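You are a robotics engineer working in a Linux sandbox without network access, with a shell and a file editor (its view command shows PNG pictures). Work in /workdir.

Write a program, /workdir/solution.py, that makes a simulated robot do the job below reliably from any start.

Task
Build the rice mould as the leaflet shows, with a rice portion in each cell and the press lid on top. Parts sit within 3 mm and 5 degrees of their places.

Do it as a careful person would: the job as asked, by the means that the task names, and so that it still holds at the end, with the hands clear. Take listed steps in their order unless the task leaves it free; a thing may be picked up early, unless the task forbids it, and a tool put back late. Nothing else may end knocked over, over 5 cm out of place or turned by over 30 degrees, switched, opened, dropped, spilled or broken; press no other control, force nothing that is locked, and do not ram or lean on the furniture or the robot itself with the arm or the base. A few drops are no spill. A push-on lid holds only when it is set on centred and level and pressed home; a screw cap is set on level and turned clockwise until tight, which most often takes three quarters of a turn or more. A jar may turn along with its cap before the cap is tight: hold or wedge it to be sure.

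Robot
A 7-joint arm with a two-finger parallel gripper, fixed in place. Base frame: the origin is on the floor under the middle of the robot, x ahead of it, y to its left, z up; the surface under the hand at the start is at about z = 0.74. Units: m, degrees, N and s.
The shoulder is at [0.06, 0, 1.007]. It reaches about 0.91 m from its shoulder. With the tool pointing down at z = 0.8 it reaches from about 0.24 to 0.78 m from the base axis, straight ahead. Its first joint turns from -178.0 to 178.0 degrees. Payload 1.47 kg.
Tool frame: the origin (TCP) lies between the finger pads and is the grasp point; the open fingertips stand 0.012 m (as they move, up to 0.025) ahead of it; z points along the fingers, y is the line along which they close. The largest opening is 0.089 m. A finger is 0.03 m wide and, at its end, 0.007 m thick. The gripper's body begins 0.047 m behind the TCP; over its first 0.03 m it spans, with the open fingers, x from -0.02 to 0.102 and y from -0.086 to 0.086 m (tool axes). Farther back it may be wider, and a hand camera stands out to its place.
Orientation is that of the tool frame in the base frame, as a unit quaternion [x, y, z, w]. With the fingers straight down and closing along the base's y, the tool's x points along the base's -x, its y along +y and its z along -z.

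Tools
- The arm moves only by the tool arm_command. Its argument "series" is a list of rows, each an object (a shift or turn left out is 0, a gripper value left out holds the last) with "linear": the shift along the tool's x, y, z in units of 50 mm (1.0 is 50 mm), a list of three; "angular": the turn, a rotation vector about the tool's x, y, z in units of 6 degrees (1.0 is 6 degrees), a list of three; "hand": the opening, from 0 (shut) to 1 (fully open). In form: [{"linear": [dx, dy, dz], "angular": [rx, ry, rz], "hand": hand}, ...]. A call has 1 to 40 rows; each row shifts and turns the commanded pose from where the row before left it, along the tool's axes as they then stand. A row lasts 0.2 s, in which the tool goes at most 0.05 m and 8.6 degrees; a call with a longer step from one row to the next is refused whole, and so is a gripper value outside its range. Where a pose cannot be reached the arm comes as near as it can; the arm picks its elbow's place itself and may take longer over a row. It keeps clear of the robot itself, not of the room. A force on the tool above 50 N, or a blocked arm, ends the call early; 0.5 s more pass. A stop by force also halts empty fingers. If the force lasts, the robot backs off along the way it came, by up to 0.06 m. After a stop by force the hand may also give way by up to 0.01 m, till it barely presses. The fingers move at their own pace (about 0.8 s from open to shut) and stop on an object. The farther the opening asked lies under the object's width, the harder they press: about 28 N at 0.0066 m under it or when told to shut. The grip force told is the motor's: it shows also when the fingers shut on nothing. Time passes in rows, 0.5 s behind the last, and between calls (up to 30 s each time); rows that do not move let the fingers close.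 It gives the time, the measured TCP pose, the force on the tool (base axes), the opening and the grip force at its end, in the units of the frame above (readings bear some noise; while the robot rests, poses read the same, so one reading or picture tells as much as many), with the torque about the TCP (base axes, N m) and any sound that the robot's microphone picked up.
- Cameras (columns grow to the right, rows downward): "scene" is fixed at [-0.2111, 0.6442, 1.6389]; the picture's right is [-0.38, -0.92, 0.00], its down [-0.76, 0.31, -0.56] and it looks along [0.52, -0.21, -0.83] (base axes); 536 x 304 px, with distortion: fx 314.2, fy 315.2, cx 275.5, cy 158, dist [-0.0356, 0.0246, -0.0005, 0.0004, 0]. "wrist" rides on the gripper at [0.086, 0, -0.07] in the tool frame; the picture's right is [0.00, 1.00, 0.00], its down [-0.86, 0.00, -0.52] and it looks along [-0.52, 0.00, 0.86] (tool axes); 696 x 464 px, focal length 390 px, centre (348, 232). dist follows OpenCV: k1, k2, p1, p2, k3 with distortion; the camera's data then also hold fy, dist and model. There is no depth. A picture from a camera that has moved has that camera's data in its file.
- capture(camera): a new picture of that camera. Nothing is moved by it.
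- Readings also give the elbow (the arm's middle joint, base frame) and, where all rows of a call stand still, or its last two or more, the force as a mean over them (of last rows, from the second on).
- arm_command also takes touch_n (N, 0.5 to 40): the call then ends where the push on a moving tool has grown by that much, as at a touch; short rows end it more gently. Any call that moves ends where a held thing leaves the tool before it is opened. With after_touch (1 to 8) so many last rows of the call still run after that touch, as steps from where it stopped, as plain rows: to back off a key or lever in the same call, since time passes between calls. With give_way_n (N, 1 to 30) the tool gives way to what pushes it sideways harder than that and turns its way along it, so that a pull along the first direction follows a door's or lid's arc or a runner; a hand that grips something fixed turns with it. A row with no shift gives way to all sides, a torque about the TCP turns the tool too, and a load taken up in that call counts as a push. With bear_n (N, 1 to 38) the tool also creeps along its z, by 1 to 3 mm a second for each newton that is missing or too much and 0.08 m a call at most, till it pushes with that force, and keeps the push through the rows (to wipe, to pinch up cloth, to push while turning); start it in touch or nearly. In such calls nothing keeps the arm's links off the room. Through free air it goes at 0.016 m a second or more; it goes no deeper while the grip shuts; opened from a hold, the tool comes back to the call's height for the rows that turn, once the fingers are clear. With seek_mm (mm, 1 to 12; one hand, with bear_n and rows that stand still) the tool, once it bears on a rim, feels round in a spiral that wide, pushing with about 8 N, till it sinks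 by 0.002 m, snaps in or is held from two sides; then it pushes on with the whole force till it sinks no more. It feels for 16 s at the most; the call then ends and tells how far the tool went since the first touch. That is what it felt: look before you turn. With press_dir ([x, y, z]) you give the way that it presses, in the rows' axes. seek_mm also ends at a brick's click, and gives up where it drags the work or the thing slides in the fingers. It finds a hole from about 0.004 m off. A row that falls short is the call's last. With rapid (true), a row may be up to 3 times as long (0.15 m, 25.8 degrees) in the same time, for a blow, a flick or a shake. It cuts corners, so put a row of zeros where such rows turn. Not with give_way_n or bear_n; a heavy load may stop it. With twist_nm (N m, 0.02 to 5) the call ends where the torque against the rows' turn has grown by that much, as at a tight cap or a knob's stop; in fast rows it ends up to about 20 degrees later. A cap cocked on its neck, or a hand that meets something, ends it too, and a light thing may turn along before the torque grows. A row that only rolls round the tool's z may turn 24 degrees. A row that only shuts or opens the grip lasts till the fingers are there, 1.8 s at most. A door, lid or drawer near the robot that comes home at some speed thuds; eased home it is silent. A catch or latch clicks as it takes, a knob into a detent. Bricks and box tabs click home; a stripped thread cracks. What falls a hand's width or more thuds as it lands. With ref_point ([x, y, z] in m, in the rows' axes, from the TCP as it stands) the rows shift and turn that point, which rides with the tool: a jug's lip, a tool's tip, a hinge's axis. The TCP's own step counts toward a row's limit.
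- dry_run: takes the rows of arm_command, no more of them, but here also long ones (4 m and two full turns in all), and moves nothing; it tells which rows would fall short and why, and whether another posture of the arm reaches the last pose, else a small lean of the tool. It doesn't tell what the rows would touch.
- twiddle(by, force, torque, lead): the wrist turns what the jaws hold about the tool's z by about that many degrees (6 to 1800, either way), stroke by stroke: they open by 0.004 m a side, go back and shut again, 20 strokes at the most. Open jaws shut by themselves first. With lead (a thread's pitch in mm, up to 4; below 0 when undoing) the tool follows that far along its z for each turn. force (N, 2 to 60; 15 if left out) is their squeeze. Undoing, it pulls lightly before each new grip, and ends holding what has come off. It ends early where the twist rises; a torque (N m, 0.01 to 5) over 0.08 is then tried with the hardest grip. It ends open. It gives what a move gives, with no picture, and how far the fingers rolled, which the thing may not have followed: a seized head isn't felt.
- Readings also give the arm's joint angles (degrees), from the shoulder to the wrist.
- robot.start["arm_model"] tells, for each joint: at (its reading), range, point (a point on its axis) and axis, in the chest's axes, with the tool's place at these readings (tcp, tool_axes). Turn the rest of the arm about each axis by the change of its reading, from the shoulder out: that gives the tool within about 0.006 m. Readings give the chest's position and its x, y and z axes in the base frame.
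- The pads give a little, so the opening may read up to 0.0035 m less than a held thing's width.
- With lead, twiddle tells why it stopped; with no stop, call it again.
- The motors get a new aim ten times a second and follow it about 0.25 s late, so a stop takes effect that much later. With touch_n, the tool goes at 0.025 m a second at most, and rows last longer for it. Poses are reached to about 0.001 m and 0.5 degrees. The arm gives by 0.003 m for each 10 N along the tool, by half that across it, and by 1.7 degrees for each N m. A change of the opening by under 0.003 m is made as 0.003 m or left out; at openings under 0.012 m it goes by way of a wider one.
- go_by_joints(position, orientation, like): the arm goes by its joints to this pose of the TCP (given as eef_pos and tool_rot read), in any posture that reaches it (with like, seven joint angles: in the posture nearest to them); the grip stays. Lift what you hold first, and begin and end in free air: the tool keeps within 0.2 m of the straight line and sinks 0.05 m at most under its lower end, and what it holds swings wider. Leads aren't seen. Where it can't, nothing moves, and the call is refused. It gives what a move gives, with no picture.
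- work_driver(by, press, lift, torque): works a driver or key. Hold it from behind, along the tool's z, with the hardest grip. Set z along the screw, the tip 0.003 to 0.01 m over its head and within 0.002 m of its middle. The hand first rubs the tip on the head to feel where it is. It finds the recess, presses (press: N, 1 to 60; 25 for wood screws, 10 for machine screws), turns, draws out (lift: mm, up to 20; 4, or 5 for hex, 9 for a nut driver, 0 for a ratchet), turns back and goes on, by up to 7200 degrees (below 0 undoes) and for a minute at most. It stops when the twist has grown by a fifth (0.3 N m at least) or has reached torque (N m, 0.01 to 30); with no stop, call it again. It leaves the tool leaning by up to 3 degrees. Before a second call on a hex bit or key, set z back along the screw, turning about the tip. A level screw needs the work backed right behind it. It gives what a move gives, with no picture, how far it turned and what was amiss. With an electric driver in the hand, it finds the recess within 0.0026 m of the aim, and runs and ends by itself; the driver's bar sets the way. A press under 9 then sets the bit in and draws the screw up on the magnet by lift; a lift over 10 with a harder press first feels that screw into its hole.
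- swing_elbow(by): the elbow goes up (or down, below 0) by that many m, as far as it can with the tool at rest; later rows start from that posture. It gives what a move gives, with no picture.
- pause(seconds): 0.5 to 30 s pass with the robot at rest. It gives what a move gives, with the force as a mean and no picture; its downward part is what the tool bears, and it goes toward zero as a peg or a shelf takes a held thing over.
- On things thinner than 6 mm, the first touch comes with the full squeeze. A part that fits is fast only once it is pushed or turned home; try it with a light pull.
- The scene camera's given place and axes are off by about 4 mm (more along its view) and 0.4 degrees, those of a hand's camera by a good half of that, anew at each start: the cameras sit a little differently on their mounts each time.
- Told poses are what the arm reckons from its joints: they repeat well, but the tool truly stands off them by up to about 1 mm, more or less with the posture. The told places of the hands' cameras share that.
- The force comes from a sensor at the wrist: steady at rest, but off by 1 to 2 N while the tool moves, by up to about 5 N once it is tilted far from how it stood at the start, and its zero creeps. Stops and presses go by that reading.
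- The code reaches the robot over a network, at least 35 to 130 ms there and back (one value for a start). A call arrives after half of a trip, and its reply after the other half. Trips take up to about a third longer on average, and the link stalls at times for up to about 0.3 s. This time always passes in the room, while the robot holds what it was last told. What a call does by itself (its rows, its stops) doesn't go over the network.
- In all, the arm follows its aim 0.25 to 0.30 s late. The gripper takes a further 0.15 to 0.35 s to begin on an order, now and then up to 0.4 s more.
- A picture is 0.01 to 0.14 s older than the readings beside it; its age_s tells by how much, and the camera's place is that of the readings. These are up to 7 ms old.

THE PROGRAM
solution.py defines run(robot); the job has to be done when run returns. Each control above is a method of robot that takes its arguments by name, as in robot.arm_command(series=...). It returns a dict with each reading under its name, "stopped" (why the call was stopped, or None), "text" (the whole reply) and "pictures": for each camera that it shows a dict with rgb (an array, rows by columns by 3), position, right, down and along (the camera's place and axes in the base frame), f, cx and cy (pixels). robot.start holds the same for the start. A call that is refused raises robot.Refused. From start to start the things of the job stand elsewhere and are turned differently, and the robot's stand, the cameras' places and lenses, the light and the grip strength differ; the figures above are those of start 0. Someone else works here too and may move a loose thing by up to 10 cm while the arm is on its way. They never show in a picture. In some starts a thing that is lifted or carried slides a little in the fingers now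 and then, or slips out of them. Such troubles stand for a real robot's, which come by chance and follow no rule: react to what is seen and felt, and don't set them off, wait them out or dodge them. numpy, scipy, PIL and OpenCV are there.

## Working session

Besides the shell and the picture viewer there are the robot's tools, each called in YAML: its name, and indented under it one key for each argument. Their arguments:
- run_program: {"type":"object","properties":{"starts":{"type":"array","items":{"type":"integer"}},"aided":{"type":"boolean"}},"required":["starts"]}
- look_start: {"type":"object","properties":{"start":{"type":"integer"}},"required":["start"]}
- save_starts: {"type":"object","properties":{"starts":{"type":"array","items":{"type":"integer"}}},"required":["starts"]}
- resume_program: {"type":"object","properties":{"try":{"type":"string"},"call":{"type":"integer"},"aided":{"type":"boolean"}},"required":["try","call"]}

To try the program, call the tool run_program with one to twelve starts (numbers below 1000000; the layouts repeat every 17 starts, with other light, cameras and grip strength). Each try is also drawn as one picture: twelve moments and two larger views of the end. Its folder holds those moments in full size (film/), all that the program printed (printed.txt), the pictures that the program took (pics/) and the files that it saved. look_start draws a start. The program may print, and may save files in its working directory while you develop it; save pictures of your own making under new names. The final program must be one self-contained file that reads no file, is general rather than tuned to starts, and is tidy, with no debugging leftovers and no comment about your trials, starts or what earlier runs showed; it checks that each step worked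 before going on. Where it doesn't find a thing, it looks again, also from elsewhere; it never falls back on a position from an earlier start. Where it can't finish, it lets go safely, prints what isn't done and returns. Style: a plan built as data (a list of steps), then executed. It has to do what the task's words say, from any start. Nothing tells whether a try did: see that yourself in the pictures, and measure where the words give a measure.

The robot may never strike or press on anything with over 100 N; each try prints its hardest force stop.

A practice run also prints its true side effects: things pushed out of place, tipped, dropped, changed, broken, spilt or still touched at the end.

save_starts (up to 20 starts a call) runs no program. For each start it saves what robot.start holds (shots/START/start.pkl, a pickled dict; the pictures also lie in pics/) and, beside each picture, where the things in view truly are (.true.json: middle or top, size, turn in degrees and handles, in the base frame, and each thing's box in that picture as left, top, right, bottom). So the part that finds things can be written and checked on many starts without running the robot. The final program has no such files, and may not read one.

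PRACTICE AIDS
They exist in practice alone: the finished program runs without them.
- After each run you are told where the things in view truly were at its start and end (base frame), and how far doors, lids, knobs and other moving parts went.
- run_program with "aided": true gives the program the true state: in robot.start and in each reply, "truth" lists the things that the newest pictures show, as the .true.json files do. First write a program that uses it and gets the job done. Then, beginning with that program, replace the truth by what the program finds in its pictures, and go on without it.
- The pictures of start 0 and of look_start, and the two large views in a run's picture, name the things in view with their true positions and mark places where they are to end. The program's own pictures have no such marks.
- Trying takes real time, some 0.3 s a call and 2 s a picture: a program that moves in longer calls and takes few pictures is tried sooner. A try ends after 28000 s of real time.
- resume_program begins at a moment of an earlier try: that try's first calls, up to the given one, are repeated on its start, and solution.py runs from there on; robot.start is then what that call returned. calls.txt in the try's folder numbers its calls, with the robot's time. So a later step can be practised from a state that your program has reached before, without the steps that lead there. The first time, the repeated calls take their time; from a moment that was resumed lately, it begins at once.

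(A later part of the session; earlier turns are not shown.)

```bash
cd /workdir && cat src/70_take.py
```

```text
# ---------------------------------------------------------------- taking a part

# A way to grip a part. Its frame lies in the middle of the top of what is gripped, with the fingers shutting along y.
# Then come the width between the pads, how deep the fingertips may bite, how far along x the grip may be,
# the greatest pitch and roll of the hand, and the cost of choosing this way.
Grip = collections.namedtuple("Grip", "frame width bites offsets pitch roll cost")
# A chosen grasp: the tool's pose in the loose part's frame as the fingers shut, their opening before,
# the part as it is then held in the tool's frame, and the place that it is bound for.
Grasp = collections.namedtuple("Grasp", "grip approach opening held place")
CROSSWISE = level(0, 0, 0, 90)
GRIPS = {
    "wall": [Grip(pose(), 0.012, (0.033, 0.027, 0.021), (0, 0.02, -0.02, 0.04, -0.04, 0.07, -0.07, 0.10, -0.10), 30, 55, 0)],
    "divider": [Grip(pose(), 0.004, (0.025, 0.020, 0.016), (0, 0.01, -0.01), 30, 45, 0)],
    "rice": [Grip(pose(), 0.033, (0.019,), (0,), 30, 20, 0), Grip(CROSSWISE, 0.051, (0.019,), (0,), 30, 10, 40)],
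    "lid": [Grip(pose((0, 0, HANDLE[2])), 0.022, (0.024, 0.021, 0.018), (0, 0.025, -0.025), 30, 45, 0)],
    "flat wall": [Grip(pose(), 0.050, (0.010,), (0, 0.03, -0.03, 0.06, -0.06, 0.09, -0.09), 42, 10, 0)],
    "flat divider": [Grip(pose(), 0.040, (0.0035,), (0, 0.015, -0.015), 30, 0, 0),
                     Grip(CROSSWISE, 0.066, (0.0035, 0.007), (0, 0.008, -0.008, 0.015, -0.015), 42, 0, 5)],
}
SLACK = 0.015
RICE_SQUEEZE = 0.0025
GREATEST_LEAN = 57


def grasp_options(part, solids):
    """All grasps of a part that is read as one of these solids, the least slanted first.

    A hand that is rolled rolls the part along as it shuts, so the part is then held with no roll.
    """
    options = [(grip.cost + 250 * abs(along) + 0.7 * abs(pitch) + abs(roll) + 700 * (grip.bites[0] - bite), solid, grip, along, pitch, roll, bite)
               for solid in solids for grip in GRIPS[solid.kind] for along, bite in itertools.product(grip.offsets, grip.bites)
               for pitch in range(-grip.pitch, grip.pitch + 1, 6) for roll in range(-grip.roll, grip.roll + 1, 5)]
    for _, solid, grip, along, pitch, roll, bite in sorted(options, key=lambda option: option[0]):
        (cos_roll, cos_pitch), (sin_roll, sin_pitch) = np.cos(np.radians([roll, pitch])), np.sin(np.radians([roll, pitch]))
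        frame = solid.frame @ grip.frame
        if frame[2, :3] @ (sin_pitch, -sin_roll * cos_pitch, cos_roll * cos_pitch) < np.cos(np.radians(GREATEST_LEAN)):
            continue
        side, span = np.copysign(0.5, roll), grip.width * cos_roll + bite * abs(sin_roll)
        tips = fingertip(grip.width) * cos_pitch + 0.015 * abs(sin_pitch)
        slant = pose(turn=(0, pitch, 0)) @ DOWN
        tool = frame @ pose((along, -side * grip.width, -bite), (roll, 0, 0)) @ pose((0, side * span, tips)) @ slant
        hold = grip.frame @ pose((along, 0, tips - bite)) @ slant
        OPT[:] = [solid.kind, along, pitch, roll, bite, grip.width]  #dev
        yield [Grasp(grip, inverse(part.frame) @ tool @ turn, span + SLACK, Part(solid.kind, inverse(hold @ turn)), None)
               for turn in (np.eye(4), HALF_TURN)]


def choose_grasp(bench, part, solids, places, but=None):
    """The best grasp that is in reach and clear of all else, both here and at one of the places. None if there is none."""
    joints, obstacles = bench.joints, bench.obstacles(but or part)
    own = part.boxes()[:1] if part.kind == "lid" else []

    def is_free(tool, opening, more=()):
        hand = hand_boxes(tool, opening) + joints.wrist_boxes(tool)
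        return lowest(hand) > TABLE + 0.001 and clear_of(hand, obstacles + list(more), 0.001)

    for pair in grasp_options(part, solids):
        choices = []
        for grasp in pair:
            tool = part.frame @ grasp.approach
            if not (joints.near_enough(tool) and clear_of(hand_boxes(pose(), 0)[-1:], grasp.held.boxes(), 0.006)
                    and is_free(tool, grasp.opening, own) and is_free(tool @ pose((0, 0, -0.06)), FULL_OPENING)):
                continue
            for place, frame in places:
                there = frame @ inverse(grasp.held.frame)
                if is_free(raised(there, 0.03 if part.kind == "rice" else 0.004), grasp.grip.width + SLACK):
                    choices.append((joints.strain(tool, there), grasp._replace(place=place)))
        strain, grasp = min(choices, key=lambda choice: choice[0], default=(np.inf, None))
        if np.isfinite(strain):
            note("grasp", OPT[0].replace(" ", "_"), "r %.3f" % joints.radius(part.frame[:3, 3]), *OPT[1:])  #dev
            return grasp
    return None


def confirm(bench, view, part):
    """Fit a loose part afresh in a close picture. False if it is not there."""
    old, others = part.frame, bench.standing(but=part)
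    if part.kind == "rice":
        seen = [other for _, other in bench.findings(view, "rice")]
        bench.loose += [other for other in seen if all(gap(other.frame, known.frame) > 0.025 for known in bench.spare("rice"))]
        for other in seen:
            turn = wrap(yaw_of(other.frame) - yaw_of(old), 180)
            if gap(other.frame, old) < 0.015 and abs(turn) < 25:
                part.frame = level(*other.frame[:3, 3], yaw_of(old) + turn)
                note("  confirm rice", show(inverse(old) @ part.frame), true_off(bench, part))  #dev
                return True
        return False
    if part.kind != "divider":
        quality = fit([view], part, others, reach=0.006 if part.name == "divider" else 0.012)
        note("  confirm %.2f" % quality, ends_match(view, part), show(inverse(old) @ part.frame), true_off(bench, part))  #dev
        return quality > 0.8 and gap(old, part.frame) < 0.012 or quality > 0.55 and ends_match(view, part) > 0
    quality = fit([view], part, others, 0.008, (0, 0.01, 0, 4.0, 0, 2.0), (1, 3))
    slide = divider_slide(view, part, ends=(-1,), spread=(0.02, 0.0001))
    note("  confirm %.2f" % quality, slide, show(inverse(old) @ part.frame), true_off(bench, Part("divider", part.frame @ pose(slide if slide is not None else (0, 0, 0)))))  #dev
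    if quality < 0.55 or slide is None:
        return False
    part.frame = part.frame @ pose(slide)
    foot = (0, 0, -SIZE["divider"][2])
    shift = (apply(part.frame, foot) - apply(old, foot)) * (1, 1, 0)
    for rack in bench.spare("rack"):
        if rack.covers(old[:3, 3]):
            for other in [rack] + [other for other in bench.spare("divider") if other is not part and not other.flat]:
                other.frame = pose(shift) @ other.frame
    return True


def holds(bench):
    """Whether the fingers stand as they should on the part that was taken."""
    reading = bench.arm.reading
    return abs(reading["grip_width"] - bench.grasp.grip.width) < 0.0035 and reading["grasp_force"] > 1.0


def take(bench, part, grasp):
    """Look at the part from close by, grip it and lift it."""
    arm = bench.arm
    backs = ((0.06, 0, -0.09), (0.02, 0, -0.12), (-0.02, 0, -0.15)) if part.name in ("wall", "lid") else ((0, 0, -0.06), (0, 0, -0.09))
    lookouts = [part.frame @ grasp.approach @ pose(back) for back in backs]
    bench.fly(min(lookouts, key=lambda tool: bench.joints.posture(tool) is None), opening=FULL_OPENING)
    if not confirm(bench, arm.look(), part):
        dump(bench, part.name)  #dev
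        bench.look_again(part.name, part.frame[:3, 3])
        raise Trouble(f"the {part.name} is not where it was")
    tool = part.frame @ grasp.approach
    before = tool @ pose((0, 0, -0.04))
    bench.go(before, opening=grasp.opening, rest=2)
    arm.rest()
    if arm.move(before, tool, step=0.005, touch_n=3 if part.name == "rice" else 5):
        bench.go(before)
        bench.look_again(part.name, part.frame[:3, 3])
        raise Trouble(f"the fingers met something on their way to the {part.name}")
    arm.grip(grasp.grip.width - RICE_SQUEEZE if part.name == "rice" else 0)
    note("  grip", arm.opening, arm.reading["grasp_force"], arm.reading["wrist_force"], show(inverse(tool) @ arm.tool))  #dev
    bench.loose.remove(part)
    bench.held, bench.grasp, bench.taken_at, bench.tries_in_hand = copy.copy(grasp.held), grasp, tool, 0
    bench.go(raised(tool, 0.03))
    if not holds(bench):
        raise Trouble(f"the {part.name} is not in the fingers")


def let_go(bench):
    """Open the fingers a little, draw them back and open them wide."""
    arm = bench.arm
    arm.grip(bench.grasp.grip.width + (0.007 if bench.held.kind == "rice" else SLACK))
    bench.held = None
    bench.go(raised(arm.goal, 0.05))
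    bench.go(arm.goal, opening=FULL_OPENING, rest=4)


def set_down(bench, tool):
    """Lower the held part until it touches, with the tool at about that pose, and leave it there."""
    bench.fly(raised(tool, 0.025))
    bench.arm.move(raised(tool, -0.004), step=0.002, touch_n=3)
    part, = bench.carried(bench.arm.tool)
    let_go(bench)
    return part


def put_back(bench):
    """Free the hand: a wall is stood on the middle of the base, any other part where it was taken."""
    if bench.held.kind == "wall":
        frames = [bench.base.frame @ level(0, 0, SIZE["wall"][2], turn) for turn in (0, 180)]
        frame = min(frames, key=lambda frame: bench.joints.strain(frame @ inverse(bench.held.frame)))
        set_down(bench, frame @ inverse(bench.held.frame))
        bench.loose.append(Part("wall", frame))
    else:
        part = set_down(bench, bench.taken_at)
        bench.look_again(part.name, part.frame[:3, 3])


def ledges(bench, part):
    """Places where a flat part can lie with a long edge standing out over the side of something, as (that thing, pose on it)."""
    out = []
    for ledge in [bench.base] * (bench.missing("wall") > 0) + bench.spare("rack") + bench.spare("lid"):
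        others = [box for other in bench.standing(but=part) for box in other.boxes()[other is ledge:]]
        for turn in (0, 90, 180, 270):
            length, width = SIZE[ledge.kind][:2][::-1 if turn % 180 else 1]
            for along in (0, -0.07, 0.07) if length > 0.2 and part.name == "divider" else (0,):
                on_it = level(0, 0, 0, turn) @ pose((along, width / 2 - 0.005, SIZE[part.kind][2]))
                if clear_of(Part(part.kind, ledge.frame @ on_it).boxes(), others, 0.004):
                    out.append((ledge, on_it))

    def awkwardness(item):
        frame = item[0].frame @ item[1]
        return abs(wrap(yaw_of(frame) - 90 - bench.joints.bearing(frame[:3, 3]))) + 40 * (item[0].kind == "lid")

    return sorted(out, key=awkwardness)


def lay_on_ledge(bench, part, places):
    """Move a flat part to where a finger can get under it. Returns the part there, or None if there is no way."""
    for ledge, on_it in ledges(bench, part):
        laid = Part(part.kind, ledge.frame @ on_it)
        if not choose_grasp(bench, laid, laid.uprights()[:1], places, but=part):
            continue
        grasp = choose_grasp(bench, part, [part], [(on_it @ turn, laid.frame @ turn) for turn in (np.eye(4), HALF_TURN)])
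        if grasp:
            note("  ledge", ledge.kind, show(on_it))  #dev
            take(bench, part, grasp)
            bench.fly(raised(ledge.frame @ grasp.place @ inverse(bench.held.frame), 0.09))
            view, seen = bench.arm.look(), Part(ledge.kind, ledge.frame)
            if fit([view], seen, bench.carried(view.tool) + [p for p in bench.standing(but=ledge) if p is not ledge], reach=0.008) > 0.6:
                note("  ledge moved", show(inverse(ledge.frame) @ seen.frame))  #dev
                ledge.frame = seen.frame
            if not holds(bench):
                raise Trouble(f"the {part.name} has left the fingers")
            set_down(bench, ledge.frame @ grasp.place @ inverse(bench.held.frame))
            bench.loose.append(Part(part.kind, ledge.frame @ on_it))
            return bench.loose[-1]
    return None


def fetch(bench, name, indices):
    """Take a loose part of that name for one of these places: the nearest that can be had."""
    if not bench.spare(name):
        bench.look_again(name, (bench.spare("rack") + [bench.base])[0].frame[:3, 3] if name == "divider" else None)
    turns = (0,) if name == "wall" else (0, 180)
    places = [(index, bench.place(name, index) @ level(0, 0, 0, turn)) for index in indices for turn in turns]
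    # A fallen wall needs the empty base to lie on, and a fallen divider the empty rack.
    for part in sorted(bench.spare(name), key=lambda part: (part.flat != (name == "wall"), bench.joints.radius(part.frame[:3, 3]))):
        grasp = choose_grasp(bench, part, part.uprights(), places)
        if part.flat and not grasp:
            part = lay_on_ledge(bench, part, places)
            grasp = part and choose_grasp(bench, part, part.uprights(), places)
        if grasp:
            return take(bench, part, grasp)
    for part in bench.spare(name)[:1]:
        bench.look_again(name, part.frame[:3, 3])
    raise Trouble(f"no {name} can be found and taken")
OPT = []  #dev
```

```bash
cd /workdir && cat src/80_steps.py; ls src; cat mk.sh
```

```text
# ---------------------------------------------------------------- putting a part in

# Where the hand stops to look on its way in: ahead of, beside and above its place.
STATIONS = {"wall": ((0.07, 0, 0.07), (0, 0, 0.02)), "divider": ((0, 0, 0.055),), "rice": ((0, 0, 0.06),), "lid": ((0, 0.13, 0.08),)}
# How deep each part goes into its fit, and the play of the lid's pads along and across the mould.
ENTRY = {"wall": GROOVE_DEPTH, "divider": SIZE["divider"][2], "lid": LID_PADS}
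LID_PLAY = (0.0056, 0.016)


def hold_in(view, held, grip):
    """The true pose of a held part, which may have slid in the fingers. None if it is not made out."""
    if held.kind == "rice":
        if grip is not GRIPS["rice"][0]:
            return held.frame
        length, _, height = SIZE["rice"]
        slide = slide_of(view, "rice", held.frame @ pose(-Z * height / 2), (length / 2, height / 2), 0.01, (1,), (0.005, 0.0005))
        return None if slide is None or abs(slide[0]) > 0.012 else held.frame @ pose(slide)
    if held.kind == "divider":
        slide = divider_slide(view, held, ends=(1, -1), spread=(0.005, 0.005))
        if slide is None:
            return None
        held.frame = held.frame @ pose(slide)
        return held.frame if fit([view], held, (), 0, (0, 0.001, 0, 0.1, 0, 0.5)) > 0.4 else None
    if held.kind == "wall":
        turns, spread, search = (np.eye(4), HALF_TURN), (0.005, 0.001, 0.004, 0.1, 4.0, 0.5), (0, 2, 4)
    else:
        turns, spread, search = (np.eye(4),), (0, 0.0002, 0.004, 0.1, 4.0, 0.3), (2, 4)
    best, frame = 0.55, None
    for slide in np.arange(0, grip.bites[0] + 0.002, 0.008):
        for turn in turns:
            part = Part(held.kind, raised(held.frame @ turn, -slide))
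            quality = fit([view], part, (), 0.008, spread, search) - 3 * slide
            if quality > best:
                best, frame = quality, part.frame
        if best > 0.8:
            break
    note("  hold quality %.2f" % best)  #dev
    return frame


def check_hold(bench, view):
    name = bench.held.kind
    note("  inhand", bench.arm.opening, bench.arm.reading["grasp_force"], true_off(bench, bench.carried(view.tool)[0]))  #dev
    if not holds(bench):
        raise Trouble(f"the {name} has left the fingers")
    frame = hold_in(view, *bench.carried(view.tool), bench.grasp.grip)
    if frame is None:
        raise Trouble(f"the {name} does not sit in the fingers as it should")
    note("  held", show(inverse(view.tool @ bench.held.frame) @ frame), true_off(bench, Part(name, frame)))  #dev
    bench.held.frame = inverse(view.tool) @ frame


def tool_for(bench, index):
    """The tool pose that brings the held part to its place, the easier way round."""
    kind = bench.held.kind
    tools = [bench.place(kind, index) @ level(0, 0, 0, turn) @ inverse(bench.held.frame) for turn in (0, 180)[:1 + (kind != "wall")]]
    return min(tools, key=bench.joints.strain)


def feel(bench, *targets, **options):
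    """Move the held part until it touches something. Returns whether it did."""
    stopped = bench.arm.move(*targets, **options)
    if not holds(bench):
        raise Trouble(f"the {bench.held.kind} has left the fingers")
    return bool(stopped)


def seat(bench, tool):
    """Lower the held part into its fit, feeling round for it if it comes to stand on the rim."""
    arm, entry = bench.arm, ENTRY[bench.held.kind]
    bench.go(raised(tool, entry + 0.008))
    for size in (0, 0.0015, 0.003):
        if size:
            ring = ((0, 1), (0, -1), (1, -1), (1, 1), (-1, 1), (-1, -1), (0, 0))
            way = level(0, 0, 0, yaw_of(tool))[:3, :2]
            feel(bench, *[pose(size * way @ corner) @ arm.goal for corner in ring], step=0.0008, bear_n=4,
                 press_dir=(-arm.goal[2, :3]).tolist())
            feel(bench, raised(tool, arm.goal[2, 3] - tool[2, 3] + 0.001))
        feel(bench, raised(tool, -0.005), step=0.002, touch_n=3)
        note("  seat", size, show(inverse(tool) @ arm.tool), arm.reading["wrist_force"], arm.reading["ft_torque"])  #dev
        if arm.tool[2, 3] < tool[2, 3] + min(0.4 * entry, 0.006):
            return
    bench.go(raised(tool, entry + 0.01))
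    raise Trouble(f"the {bench.held.kind} does not go in")


def centre_lid(bench):
    """The lid's pads have play in the cells: feel for both ends of it, along and across, and stop in the middle."""
    arm = bench.arm
    middle = raised(arm.goal, 0.002)
    for axis, play in zip(bench.base.frame[:3, :2].T, LID_PLAY):
        ends = []
        for sign in (1, -1):
            feel(bench, middle, step=0.002, rest=2)
            if feel(bench, pose(sign * (play + 0.003) * axis) @ middle, step=0.0007, touch_n=2.5):
                ends.append((arm.tool - middle)[:3, 3] @ axis)
        note("  centre", np.round(ends, 4))  #dev
        if len(ends) == 2 and abs(ends[0] - ends[1] - play) < 0.004:
            middle = pose(np.mean(ends) * axis) @ middle
    feel(bench, middle, step=0.002, rest=2)
    feel(bench, raised(middle, -0.006), step=0.001, touch_n=2)


def put(bench):
    """Bring the held part to its place and let go of it."""
    arm, kind, index = bench.arm, bench.held.kind, bench.grasp.place
    for ahead, aside, height in STATIONS[kind]:
        tool = tool_for(bench, index)
        bench.fly(pose(level(0, 0, 0, yaw_of(tool))[:3, :3] @ (ahead, aside, height)) @ tool)
        view = arm.look()
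        check_hold(bench, view)
        bench.follow_base(view)
        if bench.walls_lean():
            raise Trouble("a wall leans in its groove")
    tool = tool_for(bench, index)
    if np.linalg.norm(turn_of(inverse(arm.goal) @ tool)) > 25:
        raise Trouble(f"the {kind} has to come in the other way round")
    if kind == "rice":
        tool = raised(tool, MOULD_TOP + 0.002 - lowest(finger_boxes(tool, bench.grasp.grip.width)))
        bench.go(raised(tool, 0.022))
        if feel(bench, tool, step=0.004, touch_n=2) and arm.tool[2, 3] > tool[2, 3] + 0.004:
            raise Trouble("the rice portion does not go in")
    elif kind == "lid":
        bench.go(raised(tool, 0.08))
        seat(bench, tool)
        centre_lid(bench)
    else:
        seat(bench, tool)
    let_go(bench)


def verify(bench, kind, index):
    """Look at the place of a part that has left the hand, and note it as built in if it sits there."""
    if kind == "lid":
        ends = [bench.base.frame @ level(0, 0, 0, turn) @ pose((0.10, 0, 0.19)) @ DOWN for turn in (0, 180)]
        bench.fly(min(ends, key=lambda tool: bench.joints.strain(tool) + 100 * bench.joints.radius(tool[:3, 3])))
    view = bench.arm.look()
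    if kind == "lid":
        fit([view], bench.base, [Part(kind, bench.place(kind, index))] + bench.standing()[-13:])
    elif kind != "wall":
        bench.track(view)
    place, others = bench.place(kind, index), bench.standing()
    part = Part(kind, place)
    if kind == "rice":
        ridge = view.project(apply(place, [(x, y, -0.003) for x in (-0.012, 0, 0.012) for y in (-0.005, 0, 0.005)]))
        seen = view.sample(view.colour(kind), ridge).mean() > 0.6
        note("  check rice", view.sample(view.colour(kind), ridge).mean())  #dev
    elif kind == "divider":
        quality = fit([view], part, others, 0.003, (0, 0.002, 0, 0, 0, 2.0), (1,))
        slide = divider_slide(view, part, ends=(-1,), spread=(0.0001, 0.02))
        seen = quality > 0.6 and slide is not None
        part.frame = part.frame @ pose(slide if seen else (0, 0, 0))
        note("  check %.2f" % quality, show(inverse(place) @ part.frame))  #dev
    else:
        quality = fit([view], part, (), 0.012, (0.01, 0.01, 0.005, 0.2, 2.0, 3.0), (0, 1, 2))
        seen = quality > 0.6
        note("  check %.2f" % quality, show(inverse(place) @ part.frame))  #dev
    off = inverse(place) @ part.frame
    note("  placed", true_off(bench, Part(kind, bench.base.frame @ place_of(kind, index))))  #dev
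    if seen and np.all(np.abs(off[:3, 3]) < (0.0035, 0.0035, 0.004)) and np.linalg.norm(turn_of(off)) < 3:
        bench.built[kind, index] = place_of(kind, index)
        return
    if seen:
        bench.loose.append(part)
    else:
        bench.look_again(kind, place[:3, 3])
    raise Trouble(f"the {kind} does not sit in its place")


def right_walls(bench):
    """Pinch each wall by its top, so that one that leans in its groove stands upright again."""
    arm = bench.arm
    for index in (0, 1):
        place = bench.base.frame @ place_of("wall", index)
        tool = min((place @ level(0, 0, fingertip(0.012) - 0.006, turn) @ DOWN for turn in (0, 180)), key=bench.joints.strain)
        bench.fly(raised(tool, 0.015), opening=0.03)
        if not arm.move(tool, step=0.003, touch_n=3):
            arm.grip(SIZE["wall"][1] + 0.001)
            arm.grip(0.03)
        bench.built["wall", index] = place_of("wall", index)
    bench.go(raised(arm.goal, 0.05), opening=FULL_OPENING)
    bench.follow_base(arm.look())


def true_off(bench, part):  #dev
    truth = bench.arm.truth  #dev
    if not truth:  #dev
        return ""  #dev
    truth = truth["things"] if isinstance(truth, dict) else truth  #dev
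    mid = apply(part.frame, (0, 0, 0.004 if part.kind == "lid" else -SIZE[part.kind][2] / 2))  #dev
    c = [t for t in truth if part.name in t["name"] and "rack" not in t["name"]]  #dev
    if not c:  #dev
        return "T none"  #dev
    t = min(c, key=lambda t: np.linalg.norm(t["centre"] - mid))  #dev
    d = (t["centre"] - mid) @ part.frame[:3, :3] * 1000  #dev
    return "T(%.1f %.1f %.1f yaw %.0f tilt %.0f)" % (*d, wrap(t["yaw"] + 90 * (part.name in ("rice", "divider")) - yaw_of(part.frame), 180), t["tilt"])  #dev
def dump(bench, kind):  #dev
    truth = bench.arm.truth or []  #dev
    truth = truth["things"] if isinstance(truth, dict) else truth  #dev
    note("  TRUTH", [(t["name"][-4:], t["centre"], t["yaw"], t["tilt"]) for t in truth if kind in t["name"]])  #dev


# ---------------------------------------------------------------- the plan

def measure_base(bench):
    """Find the base and use it to measure how the wrist camera sits."""
    found = bench.survey({"base": 1})
    if not found:
        raise Trouble("the base is not to be seen")
    bench.arm.correction = calibrate(bench.look_round(found[0].frame[:3, 3], ROUND_THE_BASE), found[0])
    note("cal", show(bench.arm.correction), show(found[0].frame))  #dev
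    bench.base = found[0]


def find_parts(bench):
    bench.restock({"wall": 2, "rack": 1, "rice": 3, "lid": 1})
    bench.loose += [divider for rack in bench.spare("rack") for divider in dividers_in(rack)]


def after_slip(bench):
    """The fingers have lost their part: see where it has gone. It may even have dropped into its place."""
    (part,), place = bench.carried(bench.arm.tool), bench.grasp.place
    note("LOST", part.kind, show(part.frame))  #dev
    bench.held = None
    bench.go(raised(bench.arm.goal, 0.03), opening=FULL_OPENING, rest=4)
    if not part.flat and gap(part.frame, bench.place(part.kind, place)) < 0.01:
        return verify(bench, part.kind, place)
    bench.look_again(part.name, part.frame[:3, 3])
    dump(bench, part.name)  #dev


def build(bench, name, indices, count):
    """Build in parts of that name, at these places, until so many of them sit there."""
    if bench.held and not holds(bench):
        after_slip(bench)
    if bench.held and (bench.tries_in_hand >= 2 or bench.held.flat or bench.walls_lean()):
        put_back(bench)
    if bench.walls_lean():
        right_walls(bench)
    free = [index for index in indices if (name, index) not in bench.built]
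    if len(indices) - len(free) < count:
        if not bench.held:
            fetch(bench, name, free)
        bench.tries_in_hand += 1
        put(bench)
        verify(bench, name, bench.grasp.place)


def clear_hand(bench):
    """Lay down what is still held and lift the open hand clear."""
    if bench.held and holds(bench):
        put_back(bench)
    bench.held = None
    bench.go(raised(bench.above(bench.arm.goal), 0.02), opening=FULL_OPENING)


PLAN = ([("find the base", measure_base, ()), ("find the parts", find_parts, ())]
        + [(f"wall {count}", build, ("wall", (0, 1), count)) for count in (1, 2)]
        + [(f"divider {index + 1}", build, ("divider", (index,), 1)) for index in (0, 5, 2, 3, 1, 4)]
        + [(f"rice portion {index + 1}", build, ("rice", (index,), 1)) for index in range(5)]
        + [("press lid", build, ("lid", (0,), 1))])


def attempt(robot, bench, name, step, arguments, tries):
    """Run a step until it works. Returns whether it did."""
    for _ in range(tries):
        try:
            step(bench, *arguments)
            return True
        except (Trouble, robot.Refused) as trouble:
            print(f"{name}: {trouble}")
            note("TROUBLE", str(trouble)[:70])  #dev
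    return False


def run(robot):
    bench = Bench(robot)
    for number, (name, step, arguments) in enumerate(PLAN):
        note("==", name)  #dev
        if not attempt(robot, bench, name, step, arguments, tries=7):
            print("Not done:", ", ".join(name for name, _, _ in PLAN[number:]))
            break
    attempt(robot, bench, "clear the hand", clear_hand, (), tries=3)
    print("END" + " " * 3000)  #dev
10_head.py
20_shapes.py
30_view.py
40_find.py
50_arm.py
60_bench.py
70_take.py
80_steps.py
cat src/[0-9]*.py > core.py
```

```bash
cd /workdir && cp solution.py old_solution_014.py && cp core.py solution.py && python3 -m pyflakes core.py 2>&1 | head; ls runs | tail -5
```

```text
python3.13: No module named pyflakes
014_start27
014_start28
014_start29
014_start30
014_start31
```

run_program:
  starts: [32,33,34,35]
  aided: true

```text
start 32: the program ran to its end; ended at 887 s after 599 calls; force stops 0; side effects: none; picture: runs/015_start32/film.png
truly, at the start (base frame, m): mould base middle [0.593, -0.049, 0.753], turned -79.0 degrees; slotted wall middle [0.807, 0.28, 0.765], turned -97.0 degrees; slotted wall middle [0.667, 0.279, 0.765], turned 91.0 degrees; divider middle [0.582, 0.366, 0.772], turned -102.0 degrees; divider middle [0.575, 0.33, 0.772], turned -102.0 degrees; divider middle [0.568, 0.295, 0.772], turned -102.0 degrees; divider middle [0.56, 0.26, 0.772], turned -102.0 degrees; divider middle [0.553, 0.225, 0.772], turned -102.0 degrees; divider middle [0.546, 0.189, 0.772], turned -102.0 degrees; rice portion middle [0.494, -0.324, 0.76], turned -78.0 degrees; rice portion middle [0.509, -0.392, 0.76], turned -78.0 degrees; rice portion middle [0.524, -0.461, 0.76], turned -78.0 degrees; rice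 portion middle [0.581, -0.34, 0.76], turned -78.0 degrees; rice portion middle [0.596, -0.409, 0.76], turned -78.0 degrees; press lid middle [0.779, -0.017, 0.764], turned 77.0 degrees; red tray middle [0.549, -0.384, 0.745], turned -78.0 degrees
truly, at the end (base frame, m): mould base middle [0.593, -0.049, 0.753], turned -79.0 degrees; slotted wall middle [0.559, -0.057, 0.781], turned 101.0 degrees; slotted wall middle [0.627, -0.043, 0.781], turned -79.0 degrees; divider middle [0.571, 0.064, 0.786], turned -79.0 degrees; press lid middle [0.594, -0.049, 0.824], turned -79.0 degrees; red tray middle [0.549, -0.384, 0.745], turned -78.0 degrees

start 33: the program ran to its end; ended at 897 s after 591 calls; force stops 0; side effects: none; picture: runs/015_start33/film.png
truly, at the start (base frame, m): mould base middle [0.499, -0.044, 0.753], turned 49.0 degrees; slotted wall middle [0.722, 0.261, 0.765], turned -96.0 degrees; slotted wall middle [0.614, 0.292, 0.765], turned 103.0 degrees; divider middle [0.478, 0.347, 0.772], turned -96.0 degrees; divider middle [0.474, 0.312, 0.772], turned -96.0 degrees; divider middle [0.47, 0.276, 0.772], turned -96.0 degrees; divider middle [0.466, 0.24, 0.772], turned -96.0 degrees; divider middle [0.462, 0.204, 0.772], turned -96.0 degrees; divider middle [0.459, 0.168, 0.772], turned -96.0 degrees; rice portion middle [0.543, -0.3, 0.76], turned -105.0 degrees; rice portion middle [0.525, -0.367, 0.76], turned -105.0 degrees; rice portion middle [0.507, -0.435, 0.76], turned -105.0 degrees; rice portion middle [0.613, -0.355, 0.76], turned -105.0 degrees; rice portion middle [0.595, -0.422, 0.76], turned -105.0 degrees; press lid middle [0.766, -0.161, 0.764], turned 96.0 degrees; divider rack middle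 [0.468, 0.258, 0.751], turned -96.0 degrees
truly, at the end (base frame, m): mould base middle [0.499, -0.044, 0.753], turned 49.0 degrees; slotted wall middle [0.525, -0.067, 0.781], turned -131.0 degrees; slotted wall middle [0.473, -0.021, 0.781], turned 49.0 degrees; divider middle [0.424, -0.131, 0.786], turned -131.0 degrees; press lid middle [0.5, -0.044, 0.824], turned -131.0 degrees

start 34: the program ran to its end; ended at 985 s after 648 calls; force stops 0; side effects: none; picture: runs/015_start34/film.png
truly, at the start (base frame, m): mould base middle [0.353, 0.315, 0.753], turned -56.0 degrees; slotted wall middle [0.33, 0.713, 0.765], turned -55.0 degrees; slotted wall middle [0.261, 0.631, 0.765], turned 149.0 degrees; divider middle [0.121, 0.64, 0.772], turned -46.0 degrees; divider middle [0.146, 0.614, 0.772], turned -46.0 degrees; divider middle [0.171, 0.588, 0.772], turned -46.0 degrees; divider middle [0.196, 0.562, 0.772], turned -46.0 degrees; divider middle [0.221, 0.536, 0.772], turned -46.0 degrees; divider middle [0.246, 0.51, 0.772], turned -46.0 degrees; rice portion middle [0.645, 0.139, 0.76], turned -18.0 degrees; rice portion middle [0.711, 0.117, 0.76], turned -18.0 degrees; rice portion middle [0.778, 0.096, 0.76], turned -18.0 degrees; rice portion middle [0.703, 0.206, 0.76], turned -18.0 degrees; rice portion middle [0.77, 0.185, 0.76], turned -18.0 degrees; press lid middle [0.536, 0.483, 0.764], turned 118.0 degrees; divider rack middle [0.183, 0.575, 0.751], turned -46.0 degrees
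truly, at the end (base frame, m): mould base middle [0.353, 0.315, 0.753], turned -56.0 degrees; slotted wall middle [0.381, 0.334, 0.781], turned -56.0 degrees; slotted wall middle [0.324, 0.295, 0.781], turned 124.0 degrees; divider middle [0.417, 0.219, 0.786], turned -56.0 degrees; press lid middle [0.353, 0.315, 0.824], turned 124.0 degrees

start 35: the program ran to its end; ended at 940 s after 611 calls; force stops 0; side effects: none; picture: runs/015_start35/film.png
truly, at the start (base frame, m): mould base middle [0.38, 0.035, 0.753], turned -142.0 degrees; slotted wall middle [0.673, 0.37, 0.765], turned -74.0 degrees; slotted wall middle [0.585, 0.39, 0.765], turned 95.0 degrees; divider middle [0.407, 0.403, 0.772], turned -84.0 degrees; divider middle [0.411, 0.367, 0.772], turned -84.0 degrees; divider middle [0.415, 0.332, 0.772], turned -84.0 degrees; divider middle [0.419, 0.296, 0.772], turned -84.0 degrees; divider middle [0.423, 0.26, 0.772], turned -84.0 degrees; divider middle [0.427, 0.224, 0.772], turned -84.0 degrees; rice portion middle [0.587, -0.19, 0.76], turned -124.0 degrees; rice portion middle [0.547, -0.248, 0.76], turned -124.0 degrees; rice portion middle [0.508, -0.305, 0.76], turned -124.0 degrees; rice portion middle [0.635, -0.265, 0.76], turned -124.0 degrees; rice portion middle [0.596, -0.322, 0.76], turned -124.0 degrees; press lid middle [0.628, 0.047, 0.764], turned -104.0 degrees; divider rack middle [0.417, 0.314, 0.751], turned -84.0 degrees
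truly, at the end (base frame, m): mould base middle [0.38, 0.035, 0.753], turned -142.0 degrees; slotted wall middle [0.401, 0.008, 0.781], turned -142.0 degrees; slotted wall middle [0.358, 0.062, 0.781], turned 38.0 degrees; press lid middle [0.38, 0.035, 0.824], turned -142.0 degrees; red tray middle [0.581, -0.271, 0.745], turned -124.0 degrees
```

```bash
cd /workdir && for k in 32 33 34 35; do echo "--- $k"; grep -E "TROUBLE|LOST|survey|REFUSED|STOPPED|Not done|stray|ledge|in rack|SOUND" runs/015_start$k/printed.txt | cut -c1-220; done
```

```text
--- 32
   4.6 survey {'base': [1.0]}
  41.9 survey {'wall': [1.0, 0.73, (0.49, 'flat wall')], 'rack': [0.81], 'rice': [1.0, 0.98, 0.95, 0.93, 0.92], 'lid': [1.0]}
 340.1 survey {'rice': [0.99, 0.94, 0.87]}
 340.1 TROUBLE the rice is not where it was
 525.2 survey {'lid': [0.69]}
 525.2 TROUBLE the lid does not sit in its place
 586.6 survey {'lid': [0.72]}
 586.6 TROUBLE the lid is not where it was
 649.3 survey {'lid': [0.71]}
 649.3 TROUBLE the lid is not where it was
 709.8 survey {'lid': [0.72]}
 709.8 TROUBLE the lid is not where it was
 771.6 survey {'lid': [0.7]}
 771.6 TROUBLE the lid is not where it was
 829.1 survey {'lid': [0.71]}
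 829.1 TROUBLE the lid is not where it was
 886.1 survey {'lid': [0.71]}
 886.1 TROUBLE the lid is not where it was
Not done: press lid
--- 33
   5.0 survey {'base': [1.0]}
  39.9 survey {'wall': [0.98, 0.84], 'rack': [0.98], 'rice': [0.99, 0.97, 0.94, 0.93, 0.91], 'lid': [1.0]}
 343.3 STOPPED stopped in row 4: the held thing left the tool; the commanded pose is now the measured one [0.4883, -0.4172, 0.874] 0.03
 343.3 TROUBLE a move was stopped: stopped in row 4: the held thing left the tool; th
 343.3 LOST rice [488.48 -417.76 868.38 | 0.00 0.84 167.71]
 347.6 survey {'rice': [0.98, 0.88, 0.84]}
 408.7 survey {'rice': [0.98]}
 408.7 TROUBLE the rice is not where it was
 444.4 TROUBLE the lid is not in the fingers
 444.4 LOST lid [766.12 -161.82 790.34 | 0.24 0.26 95.99]
 451.8 survey {'lid': [0.99]}
 506.2 TROUBLE the lid does not sit in its place
 580.4 SWING REFUSED
 590.4 survey {'lid': []}
 590.4 TROUBLE the lid is not where it was
 653.5 SWING REFUSED
 663.7 survey {'lid': []}
 663.7 TROUBLE no lid can be found and taken
 731.6 SWING REFUSED
 741.6 survey {'lid': []}
 741.6 TROUBLE no lid can be found and taken
 809.8 SWING REFUSED
 819.8 survey {'lid': []}
 819.8 TROUBLE no lid can be found and taken
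 884.3 SWING REFUSED
 894.4 survey {'lid': []}
 894.4 TROUBLE no lid can be found and taken
Not done: press lid
--- 34
   3.6 survey {'base': [0.95]}
  37.2 survey {'wall': [1.0, 0.99], 'rack': [0.84], 'rice': [0.92, 0.89, 0.85, 0.82, 0.77], 'lid': [1.0]}
 468.6 TROUBLE the lid does not sit in its place
 535.9 SWING REFUSED
 550.3 survey {'lid': [0.66]}
 550.3 TROUBLE the lid is not where it was
 621.8 SWING REFUSED
 636.5 survey {'lid': [0.68]}
 636.5 TROUBLE the lid is not where it was
 708.2 SWING REFUSED
 722.8 survey {'lid': [0.66]}
 722.8 TROUBLE the lid is not where it was
 795.8 SWING REFUSED
 810.1 survey {'lid': [0.66]}
 810.1 TROUBLE the lid is not where it was
 882.6 SWING REFUSED
 897.2 survey {'lid': [0.66]}
 897.2 TROUBLE the lid is not where it was
 968.9 SWING REFUSED
 983.3 survey {'lid': [0.66]}
 983.3 TROUBLE the lid is not where it was
Not done: press lid
--- 35
   4.3 survey {'base': [1.0]}
  39.3 survey {'wall': [0.99, 0.98], 'rack': [0.99], 'rice': [0.99, 0.96, 0.93, 0.9, 0.89], 'lid': [1.0]}
 349.3 TROUBLE the rice is not in the fingers
 349.3 LOST rice [586.57 -188.47 805.87 | 0.15 0.00 148.53]
 354.6 survey {'rice': [0.94, 0.9, 0.85]}
 483.1 TROUBLE the lid does not sit in its place
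 562.7 survey {'lid': []}
 562.7 TROUBLE the lid is not where it was
 638.0 survey {'lid': []}
 638.0 TROUBLE no lid can be found and taken
 716.9 survey {'lid': []}
 716.9 TROUBLE no lid can be found and taken
 795.3 survey {'lid': []}
 795.3 TROUBLE no lid can be found and taken
 867.7 survey {'lid': []}
 867.7 TROUBLE no lid can be found and taken
 937.1 survey {'lid': []}
 937.1 TROUBLE no lid can be found and taken
Not done: press lid
```

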